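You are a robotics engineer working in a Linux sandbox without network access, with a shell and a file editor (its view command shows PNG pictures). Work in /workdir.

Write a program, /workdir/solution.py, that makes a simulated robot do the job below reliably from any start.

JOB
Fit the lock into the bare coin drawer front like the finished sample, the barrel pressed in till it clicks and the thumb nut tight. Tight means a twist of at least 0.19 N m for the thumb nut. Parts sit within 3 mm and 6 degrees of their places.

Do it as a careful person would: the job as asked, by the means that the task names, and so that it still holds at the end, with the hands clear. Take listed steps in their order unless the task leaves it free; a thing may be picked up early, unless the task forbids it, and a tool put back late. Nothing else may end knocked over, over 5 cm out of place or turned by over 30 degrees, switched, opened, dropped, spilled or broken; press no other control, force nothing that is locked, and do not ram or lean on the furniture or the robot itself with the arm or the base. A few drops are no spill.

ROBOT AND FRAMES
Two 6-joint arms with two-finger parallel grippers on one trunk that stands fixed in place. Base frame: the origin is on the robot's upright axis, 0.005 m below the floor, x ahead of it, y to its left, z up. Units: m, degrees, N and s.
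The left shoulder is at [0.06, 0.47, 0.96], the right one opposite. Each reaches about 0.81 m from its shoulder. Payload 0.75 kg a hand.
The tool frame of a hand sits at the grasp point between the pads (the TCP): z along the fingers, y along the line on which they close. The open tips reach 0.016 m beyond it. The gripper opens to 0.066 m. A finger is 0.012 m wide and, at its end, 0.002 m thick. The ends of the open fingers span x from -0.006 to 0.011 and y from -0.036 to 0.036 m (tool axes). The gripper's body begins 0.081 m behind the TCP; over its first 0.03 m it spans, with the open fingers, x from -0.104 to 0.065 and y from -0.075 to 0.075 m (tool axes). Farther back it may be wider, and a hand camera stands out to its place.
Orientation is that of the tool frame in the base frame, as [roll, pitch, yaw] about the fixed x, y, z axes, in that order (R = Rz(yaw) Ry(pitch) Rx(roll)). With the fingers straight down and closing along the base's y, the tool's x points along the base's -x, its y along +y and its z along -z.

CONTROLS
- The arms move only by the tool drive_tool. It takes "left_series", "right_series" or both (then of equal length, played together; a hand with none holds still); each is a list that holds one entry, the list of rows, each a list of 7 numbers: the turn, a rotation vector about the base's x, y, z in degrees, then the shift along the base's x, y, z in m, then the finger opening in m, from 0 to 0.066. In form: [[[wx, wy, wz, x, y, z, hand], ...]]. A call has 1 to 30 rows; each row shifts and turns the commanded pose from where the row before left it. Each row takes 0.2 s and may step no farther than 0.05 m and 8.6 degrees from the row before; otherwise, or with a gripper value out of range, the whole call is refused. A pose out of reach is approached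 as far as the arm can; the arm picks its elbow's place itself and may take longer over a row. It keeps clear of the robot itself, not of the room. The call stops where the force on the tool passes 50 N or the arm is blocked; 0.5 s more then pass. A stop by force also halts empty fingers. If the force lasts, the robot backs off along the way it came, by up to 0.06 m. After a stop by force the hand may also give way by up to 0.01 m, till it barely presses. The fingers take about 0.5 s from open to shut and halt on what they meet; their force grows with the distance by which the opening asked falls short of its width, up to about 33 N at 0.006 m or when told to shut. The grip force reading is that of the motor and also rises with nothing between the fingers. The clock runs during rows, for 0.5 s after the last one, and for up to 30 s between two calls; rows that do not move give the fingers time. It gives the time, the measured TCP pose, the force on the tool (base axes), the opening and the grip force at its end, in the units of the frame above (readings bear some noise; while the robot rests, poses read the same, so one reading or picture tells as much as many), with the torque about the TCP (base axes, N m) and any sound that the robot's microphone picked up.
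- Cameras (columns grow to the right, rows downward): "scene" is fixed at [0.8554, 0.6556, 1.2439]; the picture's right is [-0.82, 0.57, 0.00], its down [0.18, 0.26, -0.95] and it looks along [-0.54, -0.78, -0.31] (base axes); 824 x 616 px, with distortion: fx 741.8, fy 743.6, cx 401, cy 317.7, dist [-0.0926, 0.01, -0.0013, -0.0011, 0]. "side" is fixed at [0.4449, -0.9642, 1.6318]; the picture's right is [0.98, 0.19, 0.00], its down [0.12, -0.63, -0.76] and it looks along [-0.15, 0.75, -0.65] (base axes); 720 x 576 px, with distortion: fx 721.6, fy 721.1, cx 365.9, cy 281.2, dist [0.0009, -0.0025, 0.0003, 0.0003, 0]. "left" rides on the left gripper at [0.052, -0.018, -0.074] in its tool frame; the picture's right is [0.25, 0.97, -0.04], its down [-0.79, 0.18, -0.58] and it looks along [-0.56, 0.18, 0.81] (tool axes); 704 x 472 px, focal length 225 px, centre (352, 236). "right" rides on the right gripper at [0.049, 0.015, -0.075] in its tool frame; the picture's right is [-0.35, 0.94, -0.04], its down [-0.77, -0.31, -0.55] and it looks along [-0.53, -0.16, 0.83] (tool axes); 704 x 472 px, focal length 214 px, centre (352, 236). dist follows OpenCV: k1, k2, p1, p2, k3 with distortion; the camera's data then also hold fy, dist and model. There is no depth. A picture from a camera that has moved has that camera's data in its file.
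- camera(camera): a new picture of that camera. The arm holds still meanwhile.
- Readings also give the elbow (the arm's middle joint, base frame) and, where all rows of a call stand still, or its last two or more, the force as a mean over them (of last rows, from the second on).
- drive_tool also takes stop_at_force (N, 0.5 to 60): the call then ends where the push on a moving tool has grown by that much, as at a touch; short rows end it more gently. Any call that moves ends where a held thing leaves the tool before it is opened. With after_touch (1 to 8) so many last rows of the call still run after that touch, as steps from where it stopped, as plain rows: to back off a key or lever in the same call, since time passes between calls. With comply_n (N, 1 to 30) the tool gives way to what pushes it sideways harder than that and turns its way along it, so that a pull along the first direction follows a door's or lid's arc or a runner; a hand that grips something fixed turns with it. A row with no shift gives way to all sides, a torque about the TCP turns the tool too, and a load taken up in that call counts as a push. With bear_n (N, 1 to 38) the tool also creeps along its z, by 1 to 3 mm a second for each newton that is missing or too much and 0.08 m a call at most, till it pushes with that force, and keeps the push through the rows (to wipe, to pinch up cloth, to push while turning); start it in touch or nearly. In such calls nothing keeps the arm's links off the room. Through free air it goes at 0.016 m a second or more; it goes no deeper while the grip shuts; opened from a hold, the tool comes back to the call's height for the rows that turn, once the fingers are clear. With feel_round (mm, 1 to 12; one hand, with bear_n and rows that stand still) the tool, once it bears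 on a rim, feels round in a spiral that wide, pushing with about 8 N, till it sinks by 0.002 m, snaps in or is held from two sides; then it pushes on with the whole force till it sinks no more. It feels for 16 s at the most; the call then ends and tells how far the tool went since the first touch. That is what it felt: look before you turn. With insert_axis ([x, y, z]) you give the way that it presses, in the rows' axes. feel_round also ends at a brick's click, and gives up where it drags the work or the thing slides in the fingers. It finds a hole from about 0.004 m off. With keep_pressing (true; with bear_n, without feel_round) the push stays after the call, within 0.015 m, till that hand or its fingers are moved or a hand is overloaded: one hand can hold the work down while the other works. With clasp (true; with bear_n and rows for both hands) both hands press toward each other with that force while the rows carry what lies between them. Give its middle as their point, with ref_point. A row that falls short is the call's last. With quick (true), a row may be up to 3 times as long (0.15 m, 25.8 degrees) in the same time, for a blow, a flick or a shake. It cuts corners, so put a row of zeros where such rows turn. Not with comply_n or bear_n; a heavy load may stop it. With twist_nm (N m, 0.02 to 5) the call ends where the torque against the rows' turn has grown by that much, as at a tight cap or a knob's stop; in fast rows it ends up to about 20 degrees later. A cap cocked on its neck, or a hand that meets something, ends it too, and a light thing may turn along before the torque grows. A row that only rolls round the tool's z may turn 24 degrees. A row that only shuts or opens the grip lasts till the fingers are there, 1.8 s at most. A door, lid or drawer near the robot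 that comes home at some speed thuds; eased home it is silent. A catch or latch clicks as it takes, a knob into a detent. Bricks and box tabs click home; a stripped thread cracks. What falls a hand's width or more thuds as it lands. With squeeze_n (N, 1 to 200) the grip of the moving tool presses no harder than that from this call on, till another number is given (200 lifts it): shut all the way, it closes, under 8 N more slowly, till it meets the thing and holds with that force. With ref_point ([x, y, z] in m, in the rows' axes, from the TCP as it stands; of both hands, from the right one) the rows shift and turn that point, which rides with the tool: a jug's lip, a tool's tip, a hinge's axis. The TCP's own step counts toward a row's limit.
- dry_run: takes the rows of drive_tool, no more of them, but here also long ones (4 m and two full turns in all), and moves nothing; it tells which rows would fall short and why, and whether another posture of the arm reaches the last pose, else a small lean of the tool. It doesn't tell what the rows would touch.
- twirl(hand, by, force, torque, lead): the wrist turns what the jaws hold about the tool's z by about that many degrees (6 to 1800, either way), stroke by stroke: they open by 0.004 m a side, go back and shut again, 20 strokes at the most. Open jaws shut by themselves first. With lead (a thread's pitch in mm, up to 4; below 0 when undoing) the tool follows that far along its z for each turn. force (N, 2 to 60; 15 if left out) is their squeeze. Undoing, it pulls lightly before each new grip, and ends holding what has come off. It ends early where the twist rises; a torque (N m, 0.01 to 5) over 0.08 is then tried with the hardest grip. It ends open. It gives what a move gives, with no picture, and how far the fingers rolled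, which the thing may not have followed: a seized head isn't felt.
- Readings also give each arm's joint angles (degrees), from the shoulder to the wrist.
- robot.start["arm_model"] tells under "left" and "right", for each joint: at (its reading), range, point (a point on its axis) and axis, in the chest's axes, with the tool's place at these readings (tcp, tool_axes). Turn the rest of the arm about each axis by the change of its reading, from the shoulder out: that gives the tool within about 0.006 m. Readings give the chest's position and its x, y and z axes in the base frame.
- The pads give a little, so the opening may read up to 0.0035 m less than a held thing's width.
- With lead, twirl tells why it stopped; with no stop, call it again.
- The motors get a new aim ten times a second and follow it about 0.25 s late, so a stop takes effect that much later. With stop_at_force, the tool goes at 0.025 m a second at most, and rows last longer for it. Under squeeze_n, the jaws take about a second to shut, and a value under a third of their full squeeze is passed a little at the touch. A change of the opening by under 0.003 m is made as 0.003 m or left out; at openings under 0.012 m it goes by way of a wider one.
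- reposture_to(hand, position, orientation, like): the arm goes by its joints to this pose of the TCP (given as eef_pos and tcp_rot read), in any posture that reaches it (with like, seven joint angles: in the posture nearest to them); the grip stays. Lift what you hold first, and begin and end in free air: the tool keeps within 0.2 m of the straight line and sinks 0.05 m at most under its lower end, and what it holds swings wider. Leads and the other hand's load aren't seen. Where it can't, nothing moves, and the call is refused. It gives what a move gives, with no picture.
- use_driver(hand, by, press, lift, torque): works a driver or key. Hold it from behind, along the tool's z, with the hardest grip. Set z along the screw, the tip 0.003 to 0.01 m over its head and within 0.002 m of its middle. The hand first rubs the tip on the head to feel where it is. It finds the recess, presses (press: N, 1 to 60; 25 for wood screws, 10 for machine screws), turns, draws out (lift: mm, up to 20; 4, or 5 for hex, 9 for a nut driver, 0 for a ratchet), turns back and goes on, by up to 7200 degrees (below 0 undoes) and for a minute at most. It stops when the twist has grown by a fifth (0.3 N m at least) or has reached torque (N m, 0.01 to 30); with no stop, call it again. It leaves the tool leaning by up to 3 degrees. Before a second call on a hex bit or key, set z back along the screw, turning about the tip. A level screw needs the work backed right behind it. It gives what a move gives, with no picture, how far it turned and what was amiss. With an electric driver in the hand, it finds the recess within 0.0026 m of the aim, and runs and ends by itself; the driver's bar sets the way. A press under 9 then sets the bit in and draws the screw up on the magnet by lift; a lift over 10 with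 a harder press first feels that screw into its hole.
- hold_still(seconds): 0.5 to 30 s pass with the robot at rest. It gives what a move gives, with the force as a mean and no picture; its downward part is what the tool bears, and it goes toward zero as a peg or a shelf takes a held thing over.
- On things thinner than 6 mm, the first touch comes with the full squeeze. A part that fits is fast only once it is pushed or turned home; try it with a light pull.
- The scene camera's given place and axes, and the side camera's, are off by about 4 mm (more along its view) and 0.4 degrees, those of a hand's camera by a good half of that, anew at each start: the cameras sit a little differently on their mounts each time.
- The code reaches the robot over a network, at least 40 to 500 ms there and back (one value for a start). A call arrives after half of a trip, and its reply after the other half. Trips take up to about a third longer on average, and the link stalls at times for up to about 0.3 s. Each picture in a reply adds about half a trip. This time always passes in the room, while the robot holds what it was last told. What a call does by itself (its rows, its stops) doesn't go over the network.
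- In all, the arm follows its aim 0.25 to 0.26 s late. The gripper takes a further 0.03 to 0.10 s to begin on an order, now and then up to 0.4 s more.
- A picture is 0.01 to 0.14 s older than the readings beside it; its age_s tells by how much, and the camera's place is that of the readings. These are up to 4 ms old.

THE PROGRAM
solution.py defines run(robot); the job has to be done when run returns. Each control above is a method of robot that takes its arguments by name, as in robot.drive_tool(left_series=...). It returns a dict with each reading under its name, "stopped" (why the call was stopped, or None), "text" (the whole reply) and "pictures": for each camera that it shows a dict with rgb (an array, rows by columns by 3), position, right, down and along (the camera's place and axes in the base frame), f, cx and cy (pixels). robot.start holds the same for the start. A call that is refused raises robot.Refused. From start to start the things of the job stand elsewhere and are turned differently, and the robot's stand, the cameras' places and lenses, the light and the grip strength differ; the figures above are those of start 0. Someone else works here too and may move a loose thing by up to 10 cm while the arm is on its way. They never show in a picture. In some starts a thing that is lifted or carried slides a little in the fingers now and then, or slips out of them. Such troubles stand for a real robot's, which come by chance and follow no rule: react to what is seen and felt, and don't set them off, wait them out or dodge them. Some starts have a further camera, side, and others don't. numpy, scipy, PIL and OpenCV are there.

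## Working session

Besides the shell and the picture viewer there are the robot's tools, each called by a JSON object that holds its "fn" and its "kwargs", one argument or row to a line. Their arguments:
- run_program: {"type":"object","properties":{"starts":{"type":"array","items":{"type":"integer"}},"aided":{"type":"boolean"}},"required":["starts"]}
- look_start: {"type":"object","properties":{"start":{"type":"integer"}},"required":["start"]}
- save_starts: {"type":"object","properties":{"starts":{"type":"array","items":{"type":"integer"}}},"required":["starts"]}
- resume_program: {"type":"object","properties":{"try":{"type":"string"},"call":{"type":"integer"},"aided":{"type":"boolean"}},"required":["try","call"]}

Start 0 reads:
clock: 0.0
left_eef_pos: [0.2798, 0.071, 1.0752]
left_tcp_rot: [179.1, -0.5, 179.7]
left_contact_force: [0.4, -0.1, -0.2]
left_moment: [-0.05, 0.0, -0.04]
left_width: 0.0659
left_gripper_force: 0.1
left_joint angles: [61.2, 21.4, 0.0, 57.6, 0.1, 102.1, 60.8]
left_elbow: [0.1391, 0.326, 1.218]
right_eef_pos: [0.2388, -0.6687, 1.1145]
right_tcp_rot: [179.1, -0.9, 179.9]
right_contact_force: [0.3, 0.3, 0.2]
right_moment: [0.0, -0.07, 0.02]
right_width: 0.0659
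right_gripper_force: 0.1
right_joint angles: [-48.0, -15.8, 0.0, 96.3, -0.1, 100.8, -48.0]
right_elbow: [0.0439, -0.4519, 1.2651]
chest position: [0.0001, 0.0001, 0.9601]
chest axes: [[1.0, 0.0002, 0.0], [-0.0002, 1.0, 0.0], [0.0, 0.0, 1.0]]
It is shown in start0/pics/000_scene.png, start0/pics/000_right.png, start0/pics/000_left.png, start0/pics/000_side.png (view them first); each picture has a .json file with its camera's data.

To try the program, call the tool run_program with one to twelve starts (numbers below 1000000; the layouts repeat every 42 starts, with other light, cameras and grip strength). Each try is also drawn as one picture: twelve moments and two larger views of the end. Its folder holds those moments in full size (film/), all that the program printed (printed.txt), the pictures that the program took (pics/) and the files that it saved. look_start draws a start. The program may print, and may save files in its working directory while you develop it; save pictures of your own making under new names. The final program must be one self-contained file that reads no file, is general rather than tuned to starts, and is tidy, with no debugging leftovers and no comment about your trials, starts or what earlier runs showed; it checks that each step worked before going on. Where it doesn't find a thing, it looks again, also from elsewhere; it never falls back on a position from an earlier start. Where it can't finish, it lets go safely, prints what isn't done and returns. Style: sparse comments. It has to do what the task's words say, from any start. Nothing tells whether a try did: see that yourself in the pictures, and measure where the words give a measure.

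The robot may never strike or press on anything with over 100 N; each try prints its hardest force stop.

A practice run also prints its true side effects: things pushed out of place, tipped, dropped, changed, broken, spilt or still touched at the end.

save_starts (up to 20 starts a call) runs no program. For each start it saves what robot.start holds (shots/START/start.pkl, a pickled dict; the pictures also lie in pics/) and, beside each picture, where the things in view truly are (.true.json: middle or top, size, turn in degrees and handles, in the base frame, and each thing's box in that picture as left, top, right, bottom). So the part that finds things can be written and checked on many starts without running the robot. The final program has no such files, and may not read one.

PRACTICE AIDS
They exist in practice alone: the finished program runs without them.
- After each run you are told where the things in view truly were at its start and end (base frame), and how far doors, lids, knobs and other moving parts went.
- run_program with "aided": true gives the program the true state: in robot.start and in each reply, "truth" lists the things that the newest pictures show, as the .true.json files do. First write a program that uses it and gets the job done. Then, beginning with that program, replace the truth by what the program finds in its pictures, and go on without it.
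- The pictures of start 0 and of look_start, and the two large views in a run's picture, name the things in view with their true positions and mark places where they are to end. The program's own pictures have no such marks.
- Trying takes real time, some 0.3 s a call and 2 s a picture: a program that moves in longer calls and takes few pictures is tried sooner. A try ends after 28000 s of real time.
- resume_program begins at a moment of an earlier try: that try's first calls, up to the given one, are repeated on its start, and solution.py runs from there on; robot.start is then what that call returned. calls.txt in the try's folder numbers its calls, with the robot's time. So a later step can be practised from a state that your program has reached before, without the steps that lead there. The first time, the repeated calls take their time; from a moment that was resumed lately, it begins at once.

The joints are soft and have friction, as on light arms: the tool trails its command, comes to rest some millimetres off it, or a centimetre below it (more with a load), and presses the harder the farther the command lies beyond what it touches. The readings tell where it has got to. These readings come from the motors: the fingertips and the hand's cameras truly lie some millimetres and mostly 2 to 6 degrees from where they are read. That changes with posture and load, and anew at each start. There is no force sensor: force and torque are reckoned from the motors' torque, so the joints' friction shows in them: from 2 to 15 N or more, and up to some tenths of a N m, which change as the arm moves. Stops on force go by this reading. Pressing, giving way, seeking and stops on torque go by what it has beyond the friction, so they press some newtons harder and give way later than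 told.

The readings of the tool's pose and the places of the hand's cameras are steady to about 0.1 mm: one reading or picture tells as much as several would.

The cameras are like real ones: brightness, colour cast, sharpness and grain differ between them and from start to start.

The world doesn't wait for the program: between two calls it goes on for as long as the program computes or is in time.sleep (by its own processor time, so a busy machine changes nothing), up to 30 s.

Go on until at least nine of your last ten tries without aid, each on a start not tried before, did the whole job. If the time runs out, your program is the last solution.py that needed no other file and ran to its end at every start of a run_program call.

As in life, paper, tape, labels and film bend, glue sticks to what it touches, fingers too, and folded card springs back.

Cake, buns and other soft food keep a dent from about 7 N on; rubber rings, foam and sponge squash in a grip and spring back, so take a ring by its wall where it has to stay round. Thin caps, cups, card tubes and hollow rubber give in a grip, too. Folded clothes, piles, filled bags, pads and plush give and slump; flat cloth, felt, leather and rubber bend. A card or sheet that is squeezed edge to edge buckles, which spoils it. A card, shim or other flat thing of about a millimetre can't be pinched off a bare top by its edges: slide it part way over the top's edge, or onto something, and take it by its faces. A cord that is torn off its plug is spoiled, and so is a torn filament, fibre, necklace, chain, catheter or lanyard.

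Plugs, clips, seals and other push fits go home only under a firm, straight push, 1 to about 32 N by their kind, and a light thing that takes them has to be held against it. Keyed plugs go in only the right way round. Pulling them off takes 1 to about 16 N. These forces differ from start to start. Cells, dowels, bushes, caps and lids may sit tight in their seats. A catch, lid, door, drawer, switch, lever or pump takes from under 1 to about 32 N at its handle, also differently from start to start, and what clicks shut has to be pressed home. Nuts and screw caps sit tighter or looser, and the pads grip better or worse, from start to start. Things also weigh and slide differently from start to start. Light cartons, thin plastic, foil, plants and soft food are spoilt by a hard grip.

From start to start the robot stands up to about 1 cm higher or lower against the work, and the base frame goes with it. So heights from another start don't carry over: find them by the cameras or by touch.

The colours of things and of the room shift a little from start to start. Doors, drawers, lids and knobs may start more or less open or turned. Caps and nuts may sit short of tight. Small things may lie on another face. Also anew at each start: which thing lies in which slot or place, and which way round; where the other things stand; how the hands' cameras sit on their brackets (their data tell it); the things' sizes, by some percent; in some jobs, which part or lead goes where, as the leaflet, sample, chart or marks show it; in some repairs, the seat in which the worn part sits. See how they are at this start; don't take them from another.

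```bash
cd /workdir; ls -laR . | head -50; cat start0/pics/*.json; nproc; free -g; python3 -c "import cv2, scipy, numpy; print(cv2.__version__, scipy.__version__, numpy.__version__)"; pip list 2>/dev/null
```

```text
.:
total 16
drwxr-xr-x  4 agent agent 4096 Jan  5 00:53 .
drwxr-xr-x 22 root  root  4096 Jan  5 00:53 ..
drwxr-xr-x  2 agent agent 4096 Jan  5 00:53 pics
drwxr-xr-x  3 agent agent 4096 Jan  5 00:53 start0

./pics:
total 8
drwxr-xr-x 2 agent agent 4096 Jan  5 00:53 .
drwxr-xr-x 4 agent agent 4096 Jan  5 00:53 ..

./start0:
total 12
drwxr-xr-x 3 agent agent 4096 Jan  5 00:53 .
drwxr-xr-x 4 agent agent 4096 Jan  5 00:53 ..
drwxr-xr-x 2 agent agent 4096 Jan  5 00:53 pics

./start0/pics:
total 2096
drwxr-xr-x 2 agent agent   4096 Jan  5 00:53 .
drwxr-xr-x 3 agent agent   4096 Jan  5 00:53 ..
-rw-r--r-- 1 agent agent    196 Jan  1  1970 000_left.json
-rw-r--r-- 1 agent agent 435914 Jan  1  1970 000_left.png
-rw-r--r-- 1 agent agent    198 Jan  1  1970 000_right.json
-rw-r--r-- 1 agent agent 407896 Jan  1  1970 000_right.png
-rw-r--r-- 1 agent agent    276 Jan  1  1970 000_scene.json
-rw-r--r-- 1 agent agent 742423 Jan  1  1970 000_scene.png
-rw-r--r-- 1 agent agent    275 Jan  1  1970 000_side.json
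-rw-r--r-- 1 agent agent 527246 Jan  1  1970 000_side.png
{"position": [0.2288, 0.0515, 1.151], "right": [-0.2473, 0.9674, 0.0552], "down": [0.7983, 0.1712, 0.5773], "along": [0.5491, 0.1868, -0.8147], "f": 224.7, "cx": 352.0, "cy": 236.0, "age_s": 0.03}{"position": [0.1917, -0.6553, 1.1894], "right": [0.3483, 0.9364, 0.0435], "down": [0.7839, -0.3164, 0.5342], "along": [0.514, -0.152, -0.8442], "f": 214.2, "cx": 352.0, "cy": 236.0, "age_s": 0.046}{"position": [0.8554, 0.6556, 1.2439], "right": [-0.8197, 0.5729, 0.0], "down": [0.1786, 0.2556, -0.9501], "along": [-0.5443, -0.7788, -0.3118], "f": 741.8, "cx": 401.0, "cy": 317.7, "fy": 743.6, "dist": [-0.0926, 0.01, -0.0013, -0.0011, 0], "model": "radial", "age_s": 0.023}{"position": [0.4449, -0.9642, 1.6318], "right": [0.9818, 0.1902, 0.0], "down": [0.1228, -0.6342, -0.7634], "along": [-0.1452, 0.7494, -0.646], "f": 721.6, "cx": 365.9, "cy": 281.2, "fy": 721.1, "dist": [0.0009, -0.0025, 0.0003, 0.0003, 0], "model": "radial", "age_s": 0.025}2
               total        used        free      shared  buff/cache   available
Mem:               3           0           3           0           0           3
Swap:              0           0           0
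4.12.0 1.16.1 2.3.5
```

View /workdir/start0/pics/000_scene.png

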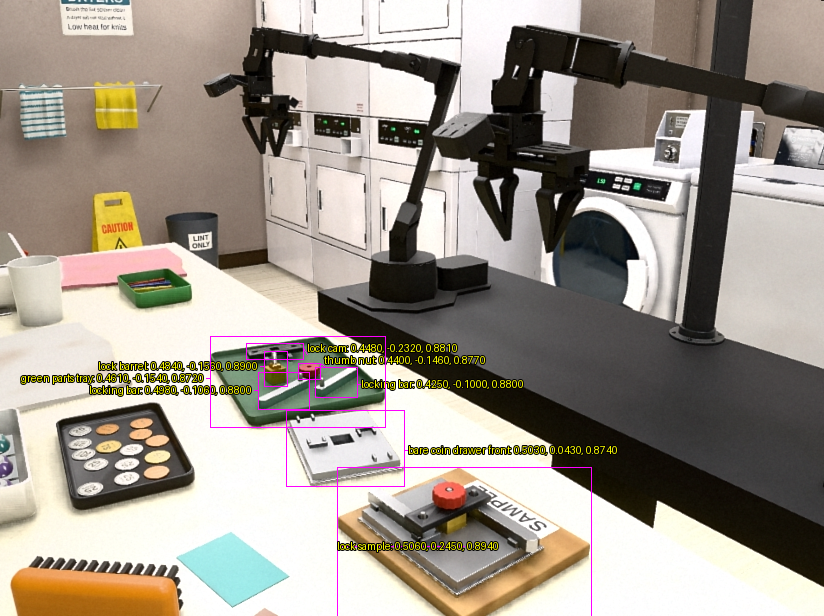

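View /workdir/start0/pics/000_right.png

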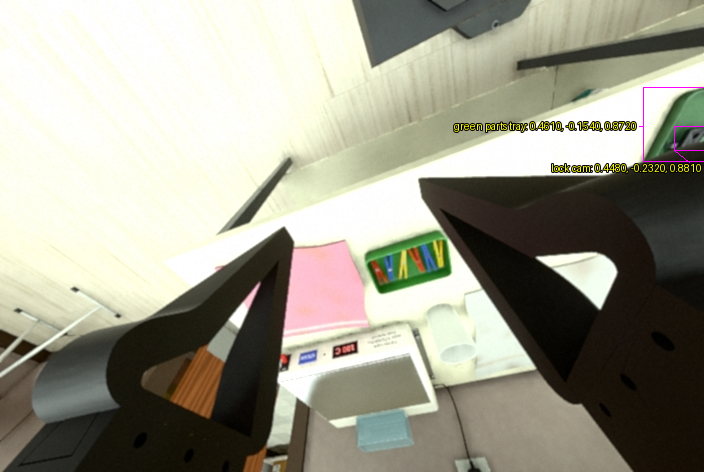

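View /workdir/start0/pics/000_left.png

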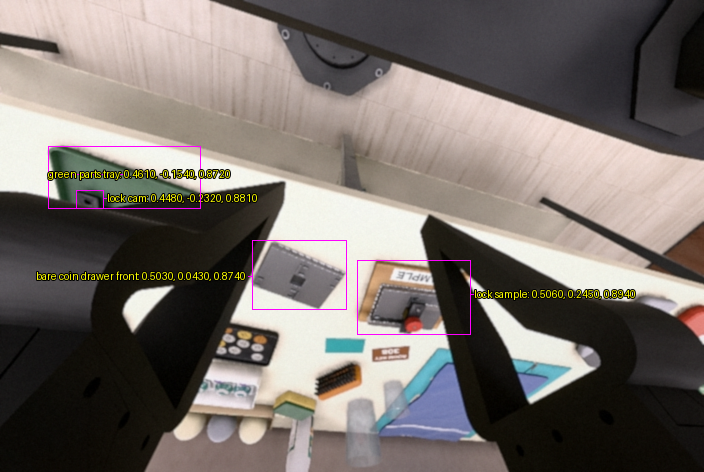

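View /workdir/start0/pics/000_side.png

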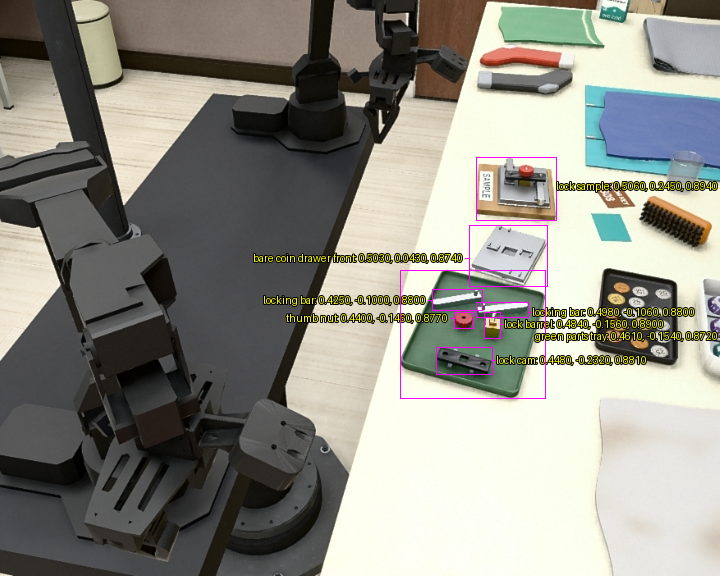

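{"fn": "save_starts", "kwargs": {
  "starts": [0,1,2,3,4,5,6,7,8,9,10,11,12,13,14,15,16,17,18,19]
}}

```text
shots/0: start.pkl, pics/000_scene.true.json, pics/000_right.true.json, pics/000_left.true.json, pics/000_side.true.json
shots/1: start.pkl, pics/000_scene.true.json, pics/000_right.true.json, pics/000_left.true.json, pics/000_side.true.json
shots/2: start.pkl, pics/000_scene.true.json, pics/000_right.true.json, pics/000_left.true.json, pics/000_side.true.json
shots/3: start.pkl, 
shots/4: start.pkl, pics/000_scene.true.json, pics/000_right.true.json, pics/000_left.true.json, pics/000_side.true.json
shots/5: start.pkl, pics/000_scene.true.json, pics/000_right.true.json, pics/000_left.true.json, pics/000_side.true.json
shots/6: start.pkl, pics/000_scene.true.json, pics/000_right.true.json, pics/000_left.true.json, pics/000_side.true.json
shots/7: start.pkl, pics/000_scene.true.json, pics/000_right.true.json, pics/000_left.true.json, pics/000_side.true.json
shots/8: start.pkl, pics/000_scene.true.json, pics/000_right.true.json, pics/000_left.true.json, pics/000_side.true.json
shots/9: start.pkl, pics/000_scene.true.json, pics/000_right.true.json, pics/000_left.true.json, pics/000_side.true.json
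shots/10: start.pkl, 
shots/11: start.pkl, pics/000_scene.true.json, pics/000_right.true.json, pics/000_left.true.json, pics/000_side.true.json
shots/12: start.pkl, pics/000_scene.true.json, pics/000_right.true.json, pics/000_left.true.json, pics/000_side.true.json
shots/13: start.pkl, pics/000_scene.true.json, pics/000_right.true.json, pics/000_left.true.json, pics/000_side.true.json
shots/14: start.pkl, pics/000_scene.true.json, pics/000_right.true.json, pics/000_left.true.json, pics/000_side.true.json
shots/15: start.pkl, pics/000_scene.true.json, pics/000_right.true.json, pics/000_left.true.json, pics/000_side.true.json
shots/16: start.pkl, pics/000_scene.true.json, pics/000_right.true.json, pics/000_left.true.json, pics/000_side.true.json
shots/17: start.pkl, 
shots/18: start.pkl, pics/000_scene.true.json, pics/000_right.true.json, pics/000_left.true.json, pics/000_side.true.json
shots/19: start.pkl, pics/000_scene.true.json, pics/000_right.true.json, pics/000_left.true.json, pics/000_side.true.json
```

```bash
cd /workdir; ls -R shots/0 shots/3; cat shots/0/pics/000_scene.true.json; echo; python3 -c "
import pickle,pprint
for s in (0,3):
    d=pickle.load(open(f'shots/{s}/start.pkl','rb'))
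    for k,v in d.items():
        if k=='pictures':
            for c,p in v.items(): print(c,{a:(b if a!='rgb' else b.shape) for a,b in p.items()})
        else: print(k,':',v)
"
```

```text
shots/0:
pics
start.pkl

shots/0/pics:
000_left.json
000_left.png
000_left.true.json
000_right.json
000_right.png
000_right.true.json
000_scene.json
000_scene.png
000_scene.true.json
000_side.json
000_side.png
000_side.true.json

shots/3:
pics
start.pkl

shots/3/pics:
000_left.json
000_left.png
000_right.json
000_right.png
000_scene.json
000_scene.png
000_side.json
000_side.png
{"time_s": 0.0, "things": [{"name": "bare coin drawer front", "centre": [0.503, 0.043, 0.874], "size": [0.13, 0.097, 0.018], "yaw": -107.0, "tilt": 0, "foot_top_z": [0.865, 0.883], "box": [286, 410, 404, 486]}, {"name": "locking bar", "centre": [0.425, -0.1, 0.88], "size": [0.08, 0.012, 0.022], "yaw": -155.0, "tilt": 0, "foot_top_z": [0.869, 0.891], "box": [315, 367, 357, 397]}, {"name": "locking bar", "centre": [0.498, -0.106, 0.88], "size": [0.08, 0.012, 0.022], "yaw": 21.0, "tilt": 0, "foot_top_z": [0.869, 0.891], "box": [258, 372, 309, 409]}, {"name": "lock cam", "centre": [0.448, -0.232, 0.881], "size": [0.023, 0.076, 0.006], "yaw": -101.0, "tilt": 0, "foot_top_z": [0.878, 0.884], "box": [246, 343, 303, 359]}, {"name": "lock barrel", "centre": [0.484, -0.156, 0.89], "size": [0.021, 0.021, 0.041], "yaw": 2.0, "tilt": 0, "foot_top_z": [0.869, 0.91], "box": [264, 351, 287, 386]}, {"name": "thumb nut", "centre": [0.44, -0.146, 0.877], "size": [0.028, 0.028, 0.014], "yaw": -63.0, "tilt": 0, "foot_top_z": [0.869, 0.884], "box": [298, 363, 320, 379]}, {"name": "lock sample", "centre": [0.506, 0.245, 0.894], "size": [0.165, 0.144, 0.058], "yaw": -87.0, "tilt": 0, "foot_top_z": [0.865, 0.923], "box": [337, 467,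 591, 629]}, {"name": "green parts tray", "centre": [0.461, -0.154, 0.872], "size": [0.227, 0.172, 0.014], "yaw": -100.0, "tilt": 0, "foot_top_z": [0.865, 0.88], "box": [210, 336, 385, 427]}]}
stopped : None
text : clock: 0.0
left_eef_pos: [0.2798, 0.071, 1.0752]
left_tcp_rot: [179.1, -0.5, 179.7]
left_contact_force: [0.4, -0.1, -0.2]
left_moment: [-0.05, 0.0, -0.04]
left_width: 0.0659
left_gripper_force: 0.1
left_joint angles: [61.2, 21.4, 0.0, 57.6, 0.1, 102.1, 60.8]
left_elbow: [0.1391, 0.326, 1.218]
right_eef_pos: [0.2388, -0.6687, 1.1145]
right_tcp_rot: [179.1, -0.9, 179.9]
right_contact_force: [0.3, 0.3, 0.2]
right_moment: [0.0, -0.07, 0.02]
right_width: 0.0659
right_gripper_force: 0.1
right_joint angles: [-48.0, -15.8, 0.0, 96.3, -0.1, 100.8, -48.0]
right_elbow: [0.0439, -0.4519, 1.2651]
chest position: [0.0001, 0.0001, 0.9601]
chest axes: [[1.0, 0.0002, 0.0], [-0.0002, 1.0, 0.0], [0.0, 0.0, 1.0]]
clock : 0.0
left_eef_pos : [0.2798, 0.071, 1.0752]
left_tcp_rot : [179.1, -0.5, 179.7]
left_contact_force : [0.4, -0.1, -0.2]
left_moment : [-0.05, 0.0, -0.04]
left_width : 0.0659
left_gripper_force : 0.1
left_joint angles : [61.2, 21.4, 0.0, 57.6, 0.1, 102.1, 60.8]
left_elbow : [0.1391, 0.326, 1.218]
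right_eef_pos : [0.2388, -0.6687, 1.1145]
right_tcp_rot : [179.1, -0.9, 179.9]
right_contact_force : [0.3, 0.3, 0.2]
right_moment : [0.0, -0.07, 0.02]
right_width : 0.0659
right_gripper_force : 0.1
right_joint angles : [-48.0, -15.8, 0.0, 96.3, -0.1, 100.8, -48.0]
right_elbow : [0.0439, -0.4519, 1.2651]
chest position : [0.0001, 0.0001, 0.9601]
chest axes : [[1.0, 0.0002, 0.0], [-0.0002, 1.0, 0.0], [0.0, 0.0, 1.0]]
scene {'position': array([0.8554, 0.6556, 1.2439]), 'right': array([-0.8197,  0.5729,  0.    ]), 'down': array([ 0.1786,  0.2556, -0.9501]), 'along': array([-0.5443, -0.7788, -0.3118]), 'f': 741.8, 'cx': 401.0, 'cy': 317.7, 'fy': 743.6, 'dist': array([-0.0926,  0.01  , -0.0013, -0.0011,  0.    ]), 'model': 'radial', 'age_s': 0.023, 'rgb': (616, 824, 3)}
right {'position': array([ 0.1917, -0.6553,  1.1894]), 'right': array([0.3483, 0.9364, 0.0435]), 'down': array([ 0.7839, -0.3164,  0.5342]), 'along': array([ 0.514 , -0.152 , -0.8442]), 'f': 214.2, 'cx': 352.0, 'cy': 236.0, 'age_s': 0.046, 'rgb': (472, 704, 3)}
left {'position': array([0.2288, 0.0515, 1.151 ]), 'right': array([-0.2473,  0.9674,  0.0552]), 'down': array([0.7983, 0.1712, 0.5773]), 'along': array([ 0.5491,  0.1868, -0.8147]), 'f': 224.7, 'cx': 352.0, 'cy': 236.0, 'age_s': 0.03, 'rgb': (472, 704, 3)}
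side {'position': array([ 0.4449, -0.9642,  1.6318]), 'right': array([0.9818, 0.1902, 0.    ]), 'down': array([ 0.1228, -0.6342, -0.7634]), 'along': array([-0.1452,  0.7494, -0.646 ]), 'f': 721.6, 'cx': 365.9, 'cy': 281.2, 'fy': 721.1, 'dist': array([ 0.0009, -0.0025,  0.0003,  0.0003,  0.    ]), 'model': 'radial', 'age_s': 0.025, 'rgb': (576, 720, 3)}
arm_model : {'left': {'at': [61.16, 21.4, 0.0, 57.56, 0.06, 102.09, 60.84], 'range': [[-175.0, 175.0], [-104.0, 70.0], [0.0, 0.0], [2.0, 178.0], [-175.0, 175.0], [-105.0, 126.0], [-175.0, 175.0]], 'point': [[0.06, 0.47, -0.048], [0.06, 0.47, 0.0], [0.06, 0.47, 0.0], [0.1396, 0.3256, 0.2576], [0.2343, 0.1536, 0.2959], [0.2816, 0.0676, 0.315], [0.2806, 0.0693, 0.2103]], 'axis': [[0.0, 0.0, -1.0], [0.8759, 0.4824, 0.0], [0.0, 0.0, 0.0], [0.8759, 0.4824, 0.0], [-0.4735, 0.8597, -0.1915], [0.876, 0.4822, -0.0011], [0.0098, -0.0155, 0.9998]], 'slides': [False, False, False, False, False, False, False], 'tcp': [0.2797, 0.0707, 0.1153], 'tool_axes': [[-0.9999, 0.005, 0.0091], [0.0051, 0.9999, 0.0154], [-0.009, 0.0155, -0.9998]]}, 'right': {'at': [-48.0, -15.76, 0.0, 96.29, -0.08, 100.8, -47.98], 'range': [[-175.0, 175.0], [-104.0, 70.0], [0.0, 0.0], [2.0, 178.0], [-175.0, 175.0], [-105.0, 126.0], [-175.0, 175.0]], 'point': [[0.06, -0.47, -0.0481], [0.06, -0.47, 0.0], [0.06, -0.47, 0.0], [0.0438, -0.452, 0.3049], [0.1758, -0.5986, 0.3378], [0.2418, -0.6719, 0.3543], [0.2401, -0.6702, 0.2495]], 'axis': [[0.0, 0.0, 1.0], [0.7432, 0.6691, 0.0], [0.0, 0.0, 0.0], [0.7432, 0.6691, 0.0], [0.66, -0.733, 0.1645], [0.7433, 0.669, -0.0014], [-0.0165, 0.0163, -0.9997]], 'slides': [False, False, False, False, False, False, False], 'tcp': [0.2386, -0.6687, 0.1546], 'tool_axes': [[-0.9999, 0.0013, 0.0158], [0.0016, 0.9999, 0.0163], [-0.0157, 0.0163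, -0.9997]]}}
stopped : None
text : clock: 0.0
left_eef_pos: [0.3707, 0.3574, 1.0941]
left_tcp_rot: [179.6, -0.7, 179.9]
left_contact_force: [0.4, -0.8, 0.3]
left_moment: [-0.02, -0.01, 0.0]
left_width: 0.066
left_gripper_force: 0.0
left_joint angles: [20.0, -4.7, 0.0, 89.0, -0.1, 96.6, 19.9]
left_elbow: [0.0931, 0.4581, 1.2639]
right_eef_pos: [0.2872, -0.0266, 1.0627]
right_tcp_rot: [-179.1, -0.5, -179.7]
right_contact_force: [-0.7, -2.4, -0.4]
right_moment: [0.03, 0.03, 0.02]
right_width: 0.066
right_gripper_force: 0.2
right_joint angles: [62.9, 33.1, 0.0, 40.7, 0.0, 107.2, 62.6]
right_elbow: [0.158, -0.2799, 1.1789]
chest position: [0.0001, -0.0001, 0.96]
chest axes: [[1.0, 0.0, 0.0], [0.0, 1.0, 0.0], [0.0, 0.0, 1.0]]
clock : 0.0
left_eef_pos : [0.3707, 0.3574, 1.0941]
left_tcp_rot : [179.6, -0.7, 179.9]
left_contact_force : [0.4, -0.8, 0.3]
left_moment : [-0.02, -0.01, 0.0]
left_width : 0.066
left_gripper_force : 0.0
left_joint angles : [20.0, -4.7, 0.0, 89.0, -0.1, 96.6, 19.9]
left_elbow : [0.0931, 0.4581, 1.2639]
right_eef_pos : [0.2872, -0.0266, 1.0627]
right_tcp_rot : [-179.1, -0.5, -179.7]
right_contact_force : [-0.7, -2.4, -0.4]
right_moment : [0.03, 0.03, 0.02]
right_width : 0.066
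right_gripper_force : 0.2
right_joint angles : [62.9, 33.1, 0.0, 40.7, 0.0, 107.2, 62.6]
right_elbow : [0.158, -0.2799, 1.1789]
chest position : [0.0001, -0.0001, 0.96]
chest axes : [[1.0, 0.0, 0.0], [0.0, 1.0, 0.0], [0.0, 0.0, 1.0]]
scene {'position': array([0.466 , 0.9569, 1.188 ]), 'right': array([-0.9787,  0.2053,  0.    ]), 'down': array([ 0.0535,  0.2549, -0.9655]), 'along': array([-0.1982, -0.9449, -0.2605]), 'f': 741.4, 'cx': 412.8, 'cy': 313.2, 'fy': 740.2, 'dist': array([-0.0786,  0.0173,  0.0011, -0.0004,  0.    ]), 'model': 'radial', 'age_s': 0.124, 'rgb': (616, 824, 3)}
right {'position': array([ 0.2462, -0.0092,  1.1306]), 'right': array([ 0.263 ,  0.9645, -0.027 ]), 'down': array([ 0.7584, -0.1893,  0.6238]), 'along': array([ 0.5964, -0.1844, -0.7812]), 'f': 206.8, 'cx': 352.0, 'cy': 236.0, 'age_s': 0.111, 'rgb': (472, 704, 3)}
left {'position': array([0.326 , 0.3486, 1.1652]), 'right': array([-0.3104,  0.9503, -0.0266]), 'down': array([0.7673, 0.267 , 0.5831]), 'along': array([ 0.5612,  0.1606, -0.812 ]), 'f': 212.9, 'cx': 352.0, 'cy': 236.0, 'age_s': 0.108, 'rgb': (472, 704, 3)}
side {'position': array([0.7086, 0.4219, 1.699 ]), 'right': array([-0.5772,  0.8166,  0.    ]), 'down': array([ 0.6914,  0.4887, -0.5321]), 'along': array([-0.4345, -0.3072, -0.8467]), 'f': 723.8, 'cx': 358.4, 'cy': 290.2, 'fy': 724.4, 'dist': array([ 0.0557, -0.0192, -0.0003, -0.0005,  0.    ]), 'model': 'radial', 'age_s': 0.094, 'rgb': (576, 720, 3)}
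arm_model : {'left': {'at': [19.98, -4.71, 0.0, 89.0, -0.13, 96.58, 19.85], 'range': [[-175.0, 175.0], [-104.0, 70.0], [0.0, 0.0], [2.0, 178.0], [-175.0, 175.0], [-105.0, 126.0], [-175.0, 175.0]], 'point': [[0.06, 0.47, -0.0481], [0.06, 0.47, 0.0], [0.06, 0.47, 0.0], [0.0926, 0.4581, 0.3039], [0.2797, 0.3901, 0.3238], [0.3732, 0.3561, 0.3337], [0.3718, 0.3569, 0.229]], 'axis': [[0.0, 0.0, -1.0], [0.3417, 0.9398, 0.0], [0.0, 0.0, 0.0], [0.3417, 0.9398, 0.0], [-0.9351, 0.34, -0.0995], [0.3415, 0.9399, 0.0022], [0.0135, -0.0072, 0.9999]], 'slides': [False, False, False, False, False, False, False], 'tcp': [0.3706, 0.3576, 0.134], 'tool_axes': [[-0.9999, 0.0012, 0.0127], [0.0013, 1.0, 0.0072], [-0.0127, 0.0072, -0.9999]]}, 'right': {'at': [62.87, 33.14, 0.0, 40.66, 0.03, 107.24, 62.57], 'range': [[-175.0, 175.0], [-104.0, 70.0], [0.0, 0.0], [2.0, 178.0], [-175.0, 175.0], [-105.0, 126.0], [-175.0, 175.0]], 'point': [[0.06, -0.47, -0.048], [0.06, -0.47, 0.0], [0.06, -0.47, 0.0], [0.1575, -0.2797, 0.2186], [0.2451, -0.1087, 0.2745], [0.2889, -0.0233, 0.3024], [0.288, -0.0249, 0.1976]], 'axis': [[0.0, 0.0, 1.0], [-0.89, 0.456, 0.0], [0.0, 0.0, 0.0], [-0.89, 0.456, 0.0], [0.4379, 0.8546, 0.279], [-0.89, 0.4559, 0.0005], [-0.0087, -0.0159, -0.9998]], 'slides': [False, False, False, False, False, False, False], 'tcp': [0.2872, -0.0265, 0.1026], 'tool_axes': [[-1.0, -0.0045, 0.008], [-0.0046, 0.9999, -0.0159], [-0.0079, -0.0159, -0.9998]]}}
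```

{"fn": "save_starts", "kwargs": {
  "starts": [20,21,22,23,24,25,26,27,28,29,30,31,32,33,34,35,36,37,38,39]
}}

```text
shots/20: start.pkl, pics/000_scene.true.json, pics/000_right.true.json, pics/000_left.true.json, pics/000_side.true.json
shots/21: start.pkl, pics/000_scene.true.json, pics/000_right.true.json, pics/000_left.true.json, pics/000_side.true.json
shots/22: start.pkl, pics/000_scene.true.json, pics/000_right.true.json, pics/000_left.true.json, pics/000_side.true.json
shots/23: start.pkl, pics/000_scene.true.json, pics/000_right.true.json, pics/000_left.true.json, pics/000_side.true.json
shots/24: start.pkl, pics/000_scene.true.json, pics/000_right.true.json, pics/000_left.true.json, pics/000_side.true.json
shots/25: start.pkl, 
shots/26: start.pkl, pics/000_scene.true.json, pics/000_right.true.json, pics/000_left.true.json, pics/000_side.true.json
shots/27: start.pkl, pics/000_scene.true.json, pics/000_right.true.json, pics/000_left.true.json, pics/000_side.true.json
shots/28: start.pkl, pics/000_scene.true.json, pics/000_right.true.json, pics/000_left.true.json, pics/000_side.true.json
shots/29: start.pkl, pics/000_scene.true.json, pics/000_right.true.json, pics/000_left.true.json, pics/000_side.true.json
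shots/30: start.pkl, pics/000_scene.true.json, pics/000_right.true.json, pics/000_left.true.json, pics/000_side.true.json
shots/31: start.pkl, pics/000_scene.true.json, pics/000_right.true.json, pics/000_left.true.json, pics/000_side.true.json
shots/32: start.pkl, pics/000_scene.true.json, pics/000_right.true.json, pics/000_left.true.json, pics/000_side.true.json
shots/33: start.pkl, pics/000_scene.true.json, pics/000_right.true.json, pics/000_left.true.json, pics/000_side.true.json
shots/34: start.pkl, pics/000_scene.true.json, pics/000_right.true.json, pics/000_left.true.json, pics/000_side.true.json
shots/35: start.pkl, pics/000_scene.true.json, pics/000_right.true.json, pics/000_left.true.json, pics/000_side.true.json
shots/36: start.pkl, pics/000_scene.true.json, pics/000_right.true.json, pics/000_left.true.json, pics/000_side.true.json
shots/37: start.pkl, pics/000_scene.true.json, pics/000_right.true.json, pics/000_left.true.json, pics/000_side.true.json
shots/38: start.pkl, pics/000_scene.true.json, pics/000_right.true.json, pics/000_left.true.json, pics/000_side.true.json
shots/39: start.pkl, pics/000_scene.true.json, pics/000_right.true.json, pics/000_left.true.json, pics/000_side.true.json
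```

{"fn": "save_starts", "kwargs": {
  "starts": [40,41,42,43,44,45]
}}

```text
shots/40: start.pkl, pics/000_scene.true.json, pics/000_right.true.json, pics/000_left.true.json, pics/000_side.true.json
shots/41: start.pkl, pics/000_scene.true.json, pics/000_right.true.json, pics/000_left.true.json, pics/000_side.true.json
shots/42: start.pkl, pics/000_scene.true.json, pics/000_right.true.json, pics/000_left.true.json, pics/000_side.true.json
shots/43: start.pkl, pics/000_scene.true.json, pics/000_right.true.json, pics/000_left.true.json, pics/000_side.true.json
shots/44: start.pkl, pics/000_scene.true.json, pics/000_right.true.json, pics/000_left.true.json, pics/000_side.true.json
shots/45: start.pkl, 
```

```bash
cd /workdir; mkdir -p tmp; cat > crop.py <<'E'
import sys,cv2
f,x0,y0,x1,y1,s=sys.argv[1],*map(int,sys.argv[2:7])
im=cv2.imread(f)[y0:y1,x0:x1]
cv2.imwrite(sys.argv[7] if len(sys.argv)>7 else 'tmp/c.png',cv2.resize(im,None,fx=s,fy=s,interpolation=cv2.INTER_CUBIC))
E
python3 crop.py shots/0/pics/000_scene.png 200 320 600 616 3; python3 crop.py shots/0/pics/000_side.png 380 140 600 410 4 tmp/d.png
```

```text
(no output)
```

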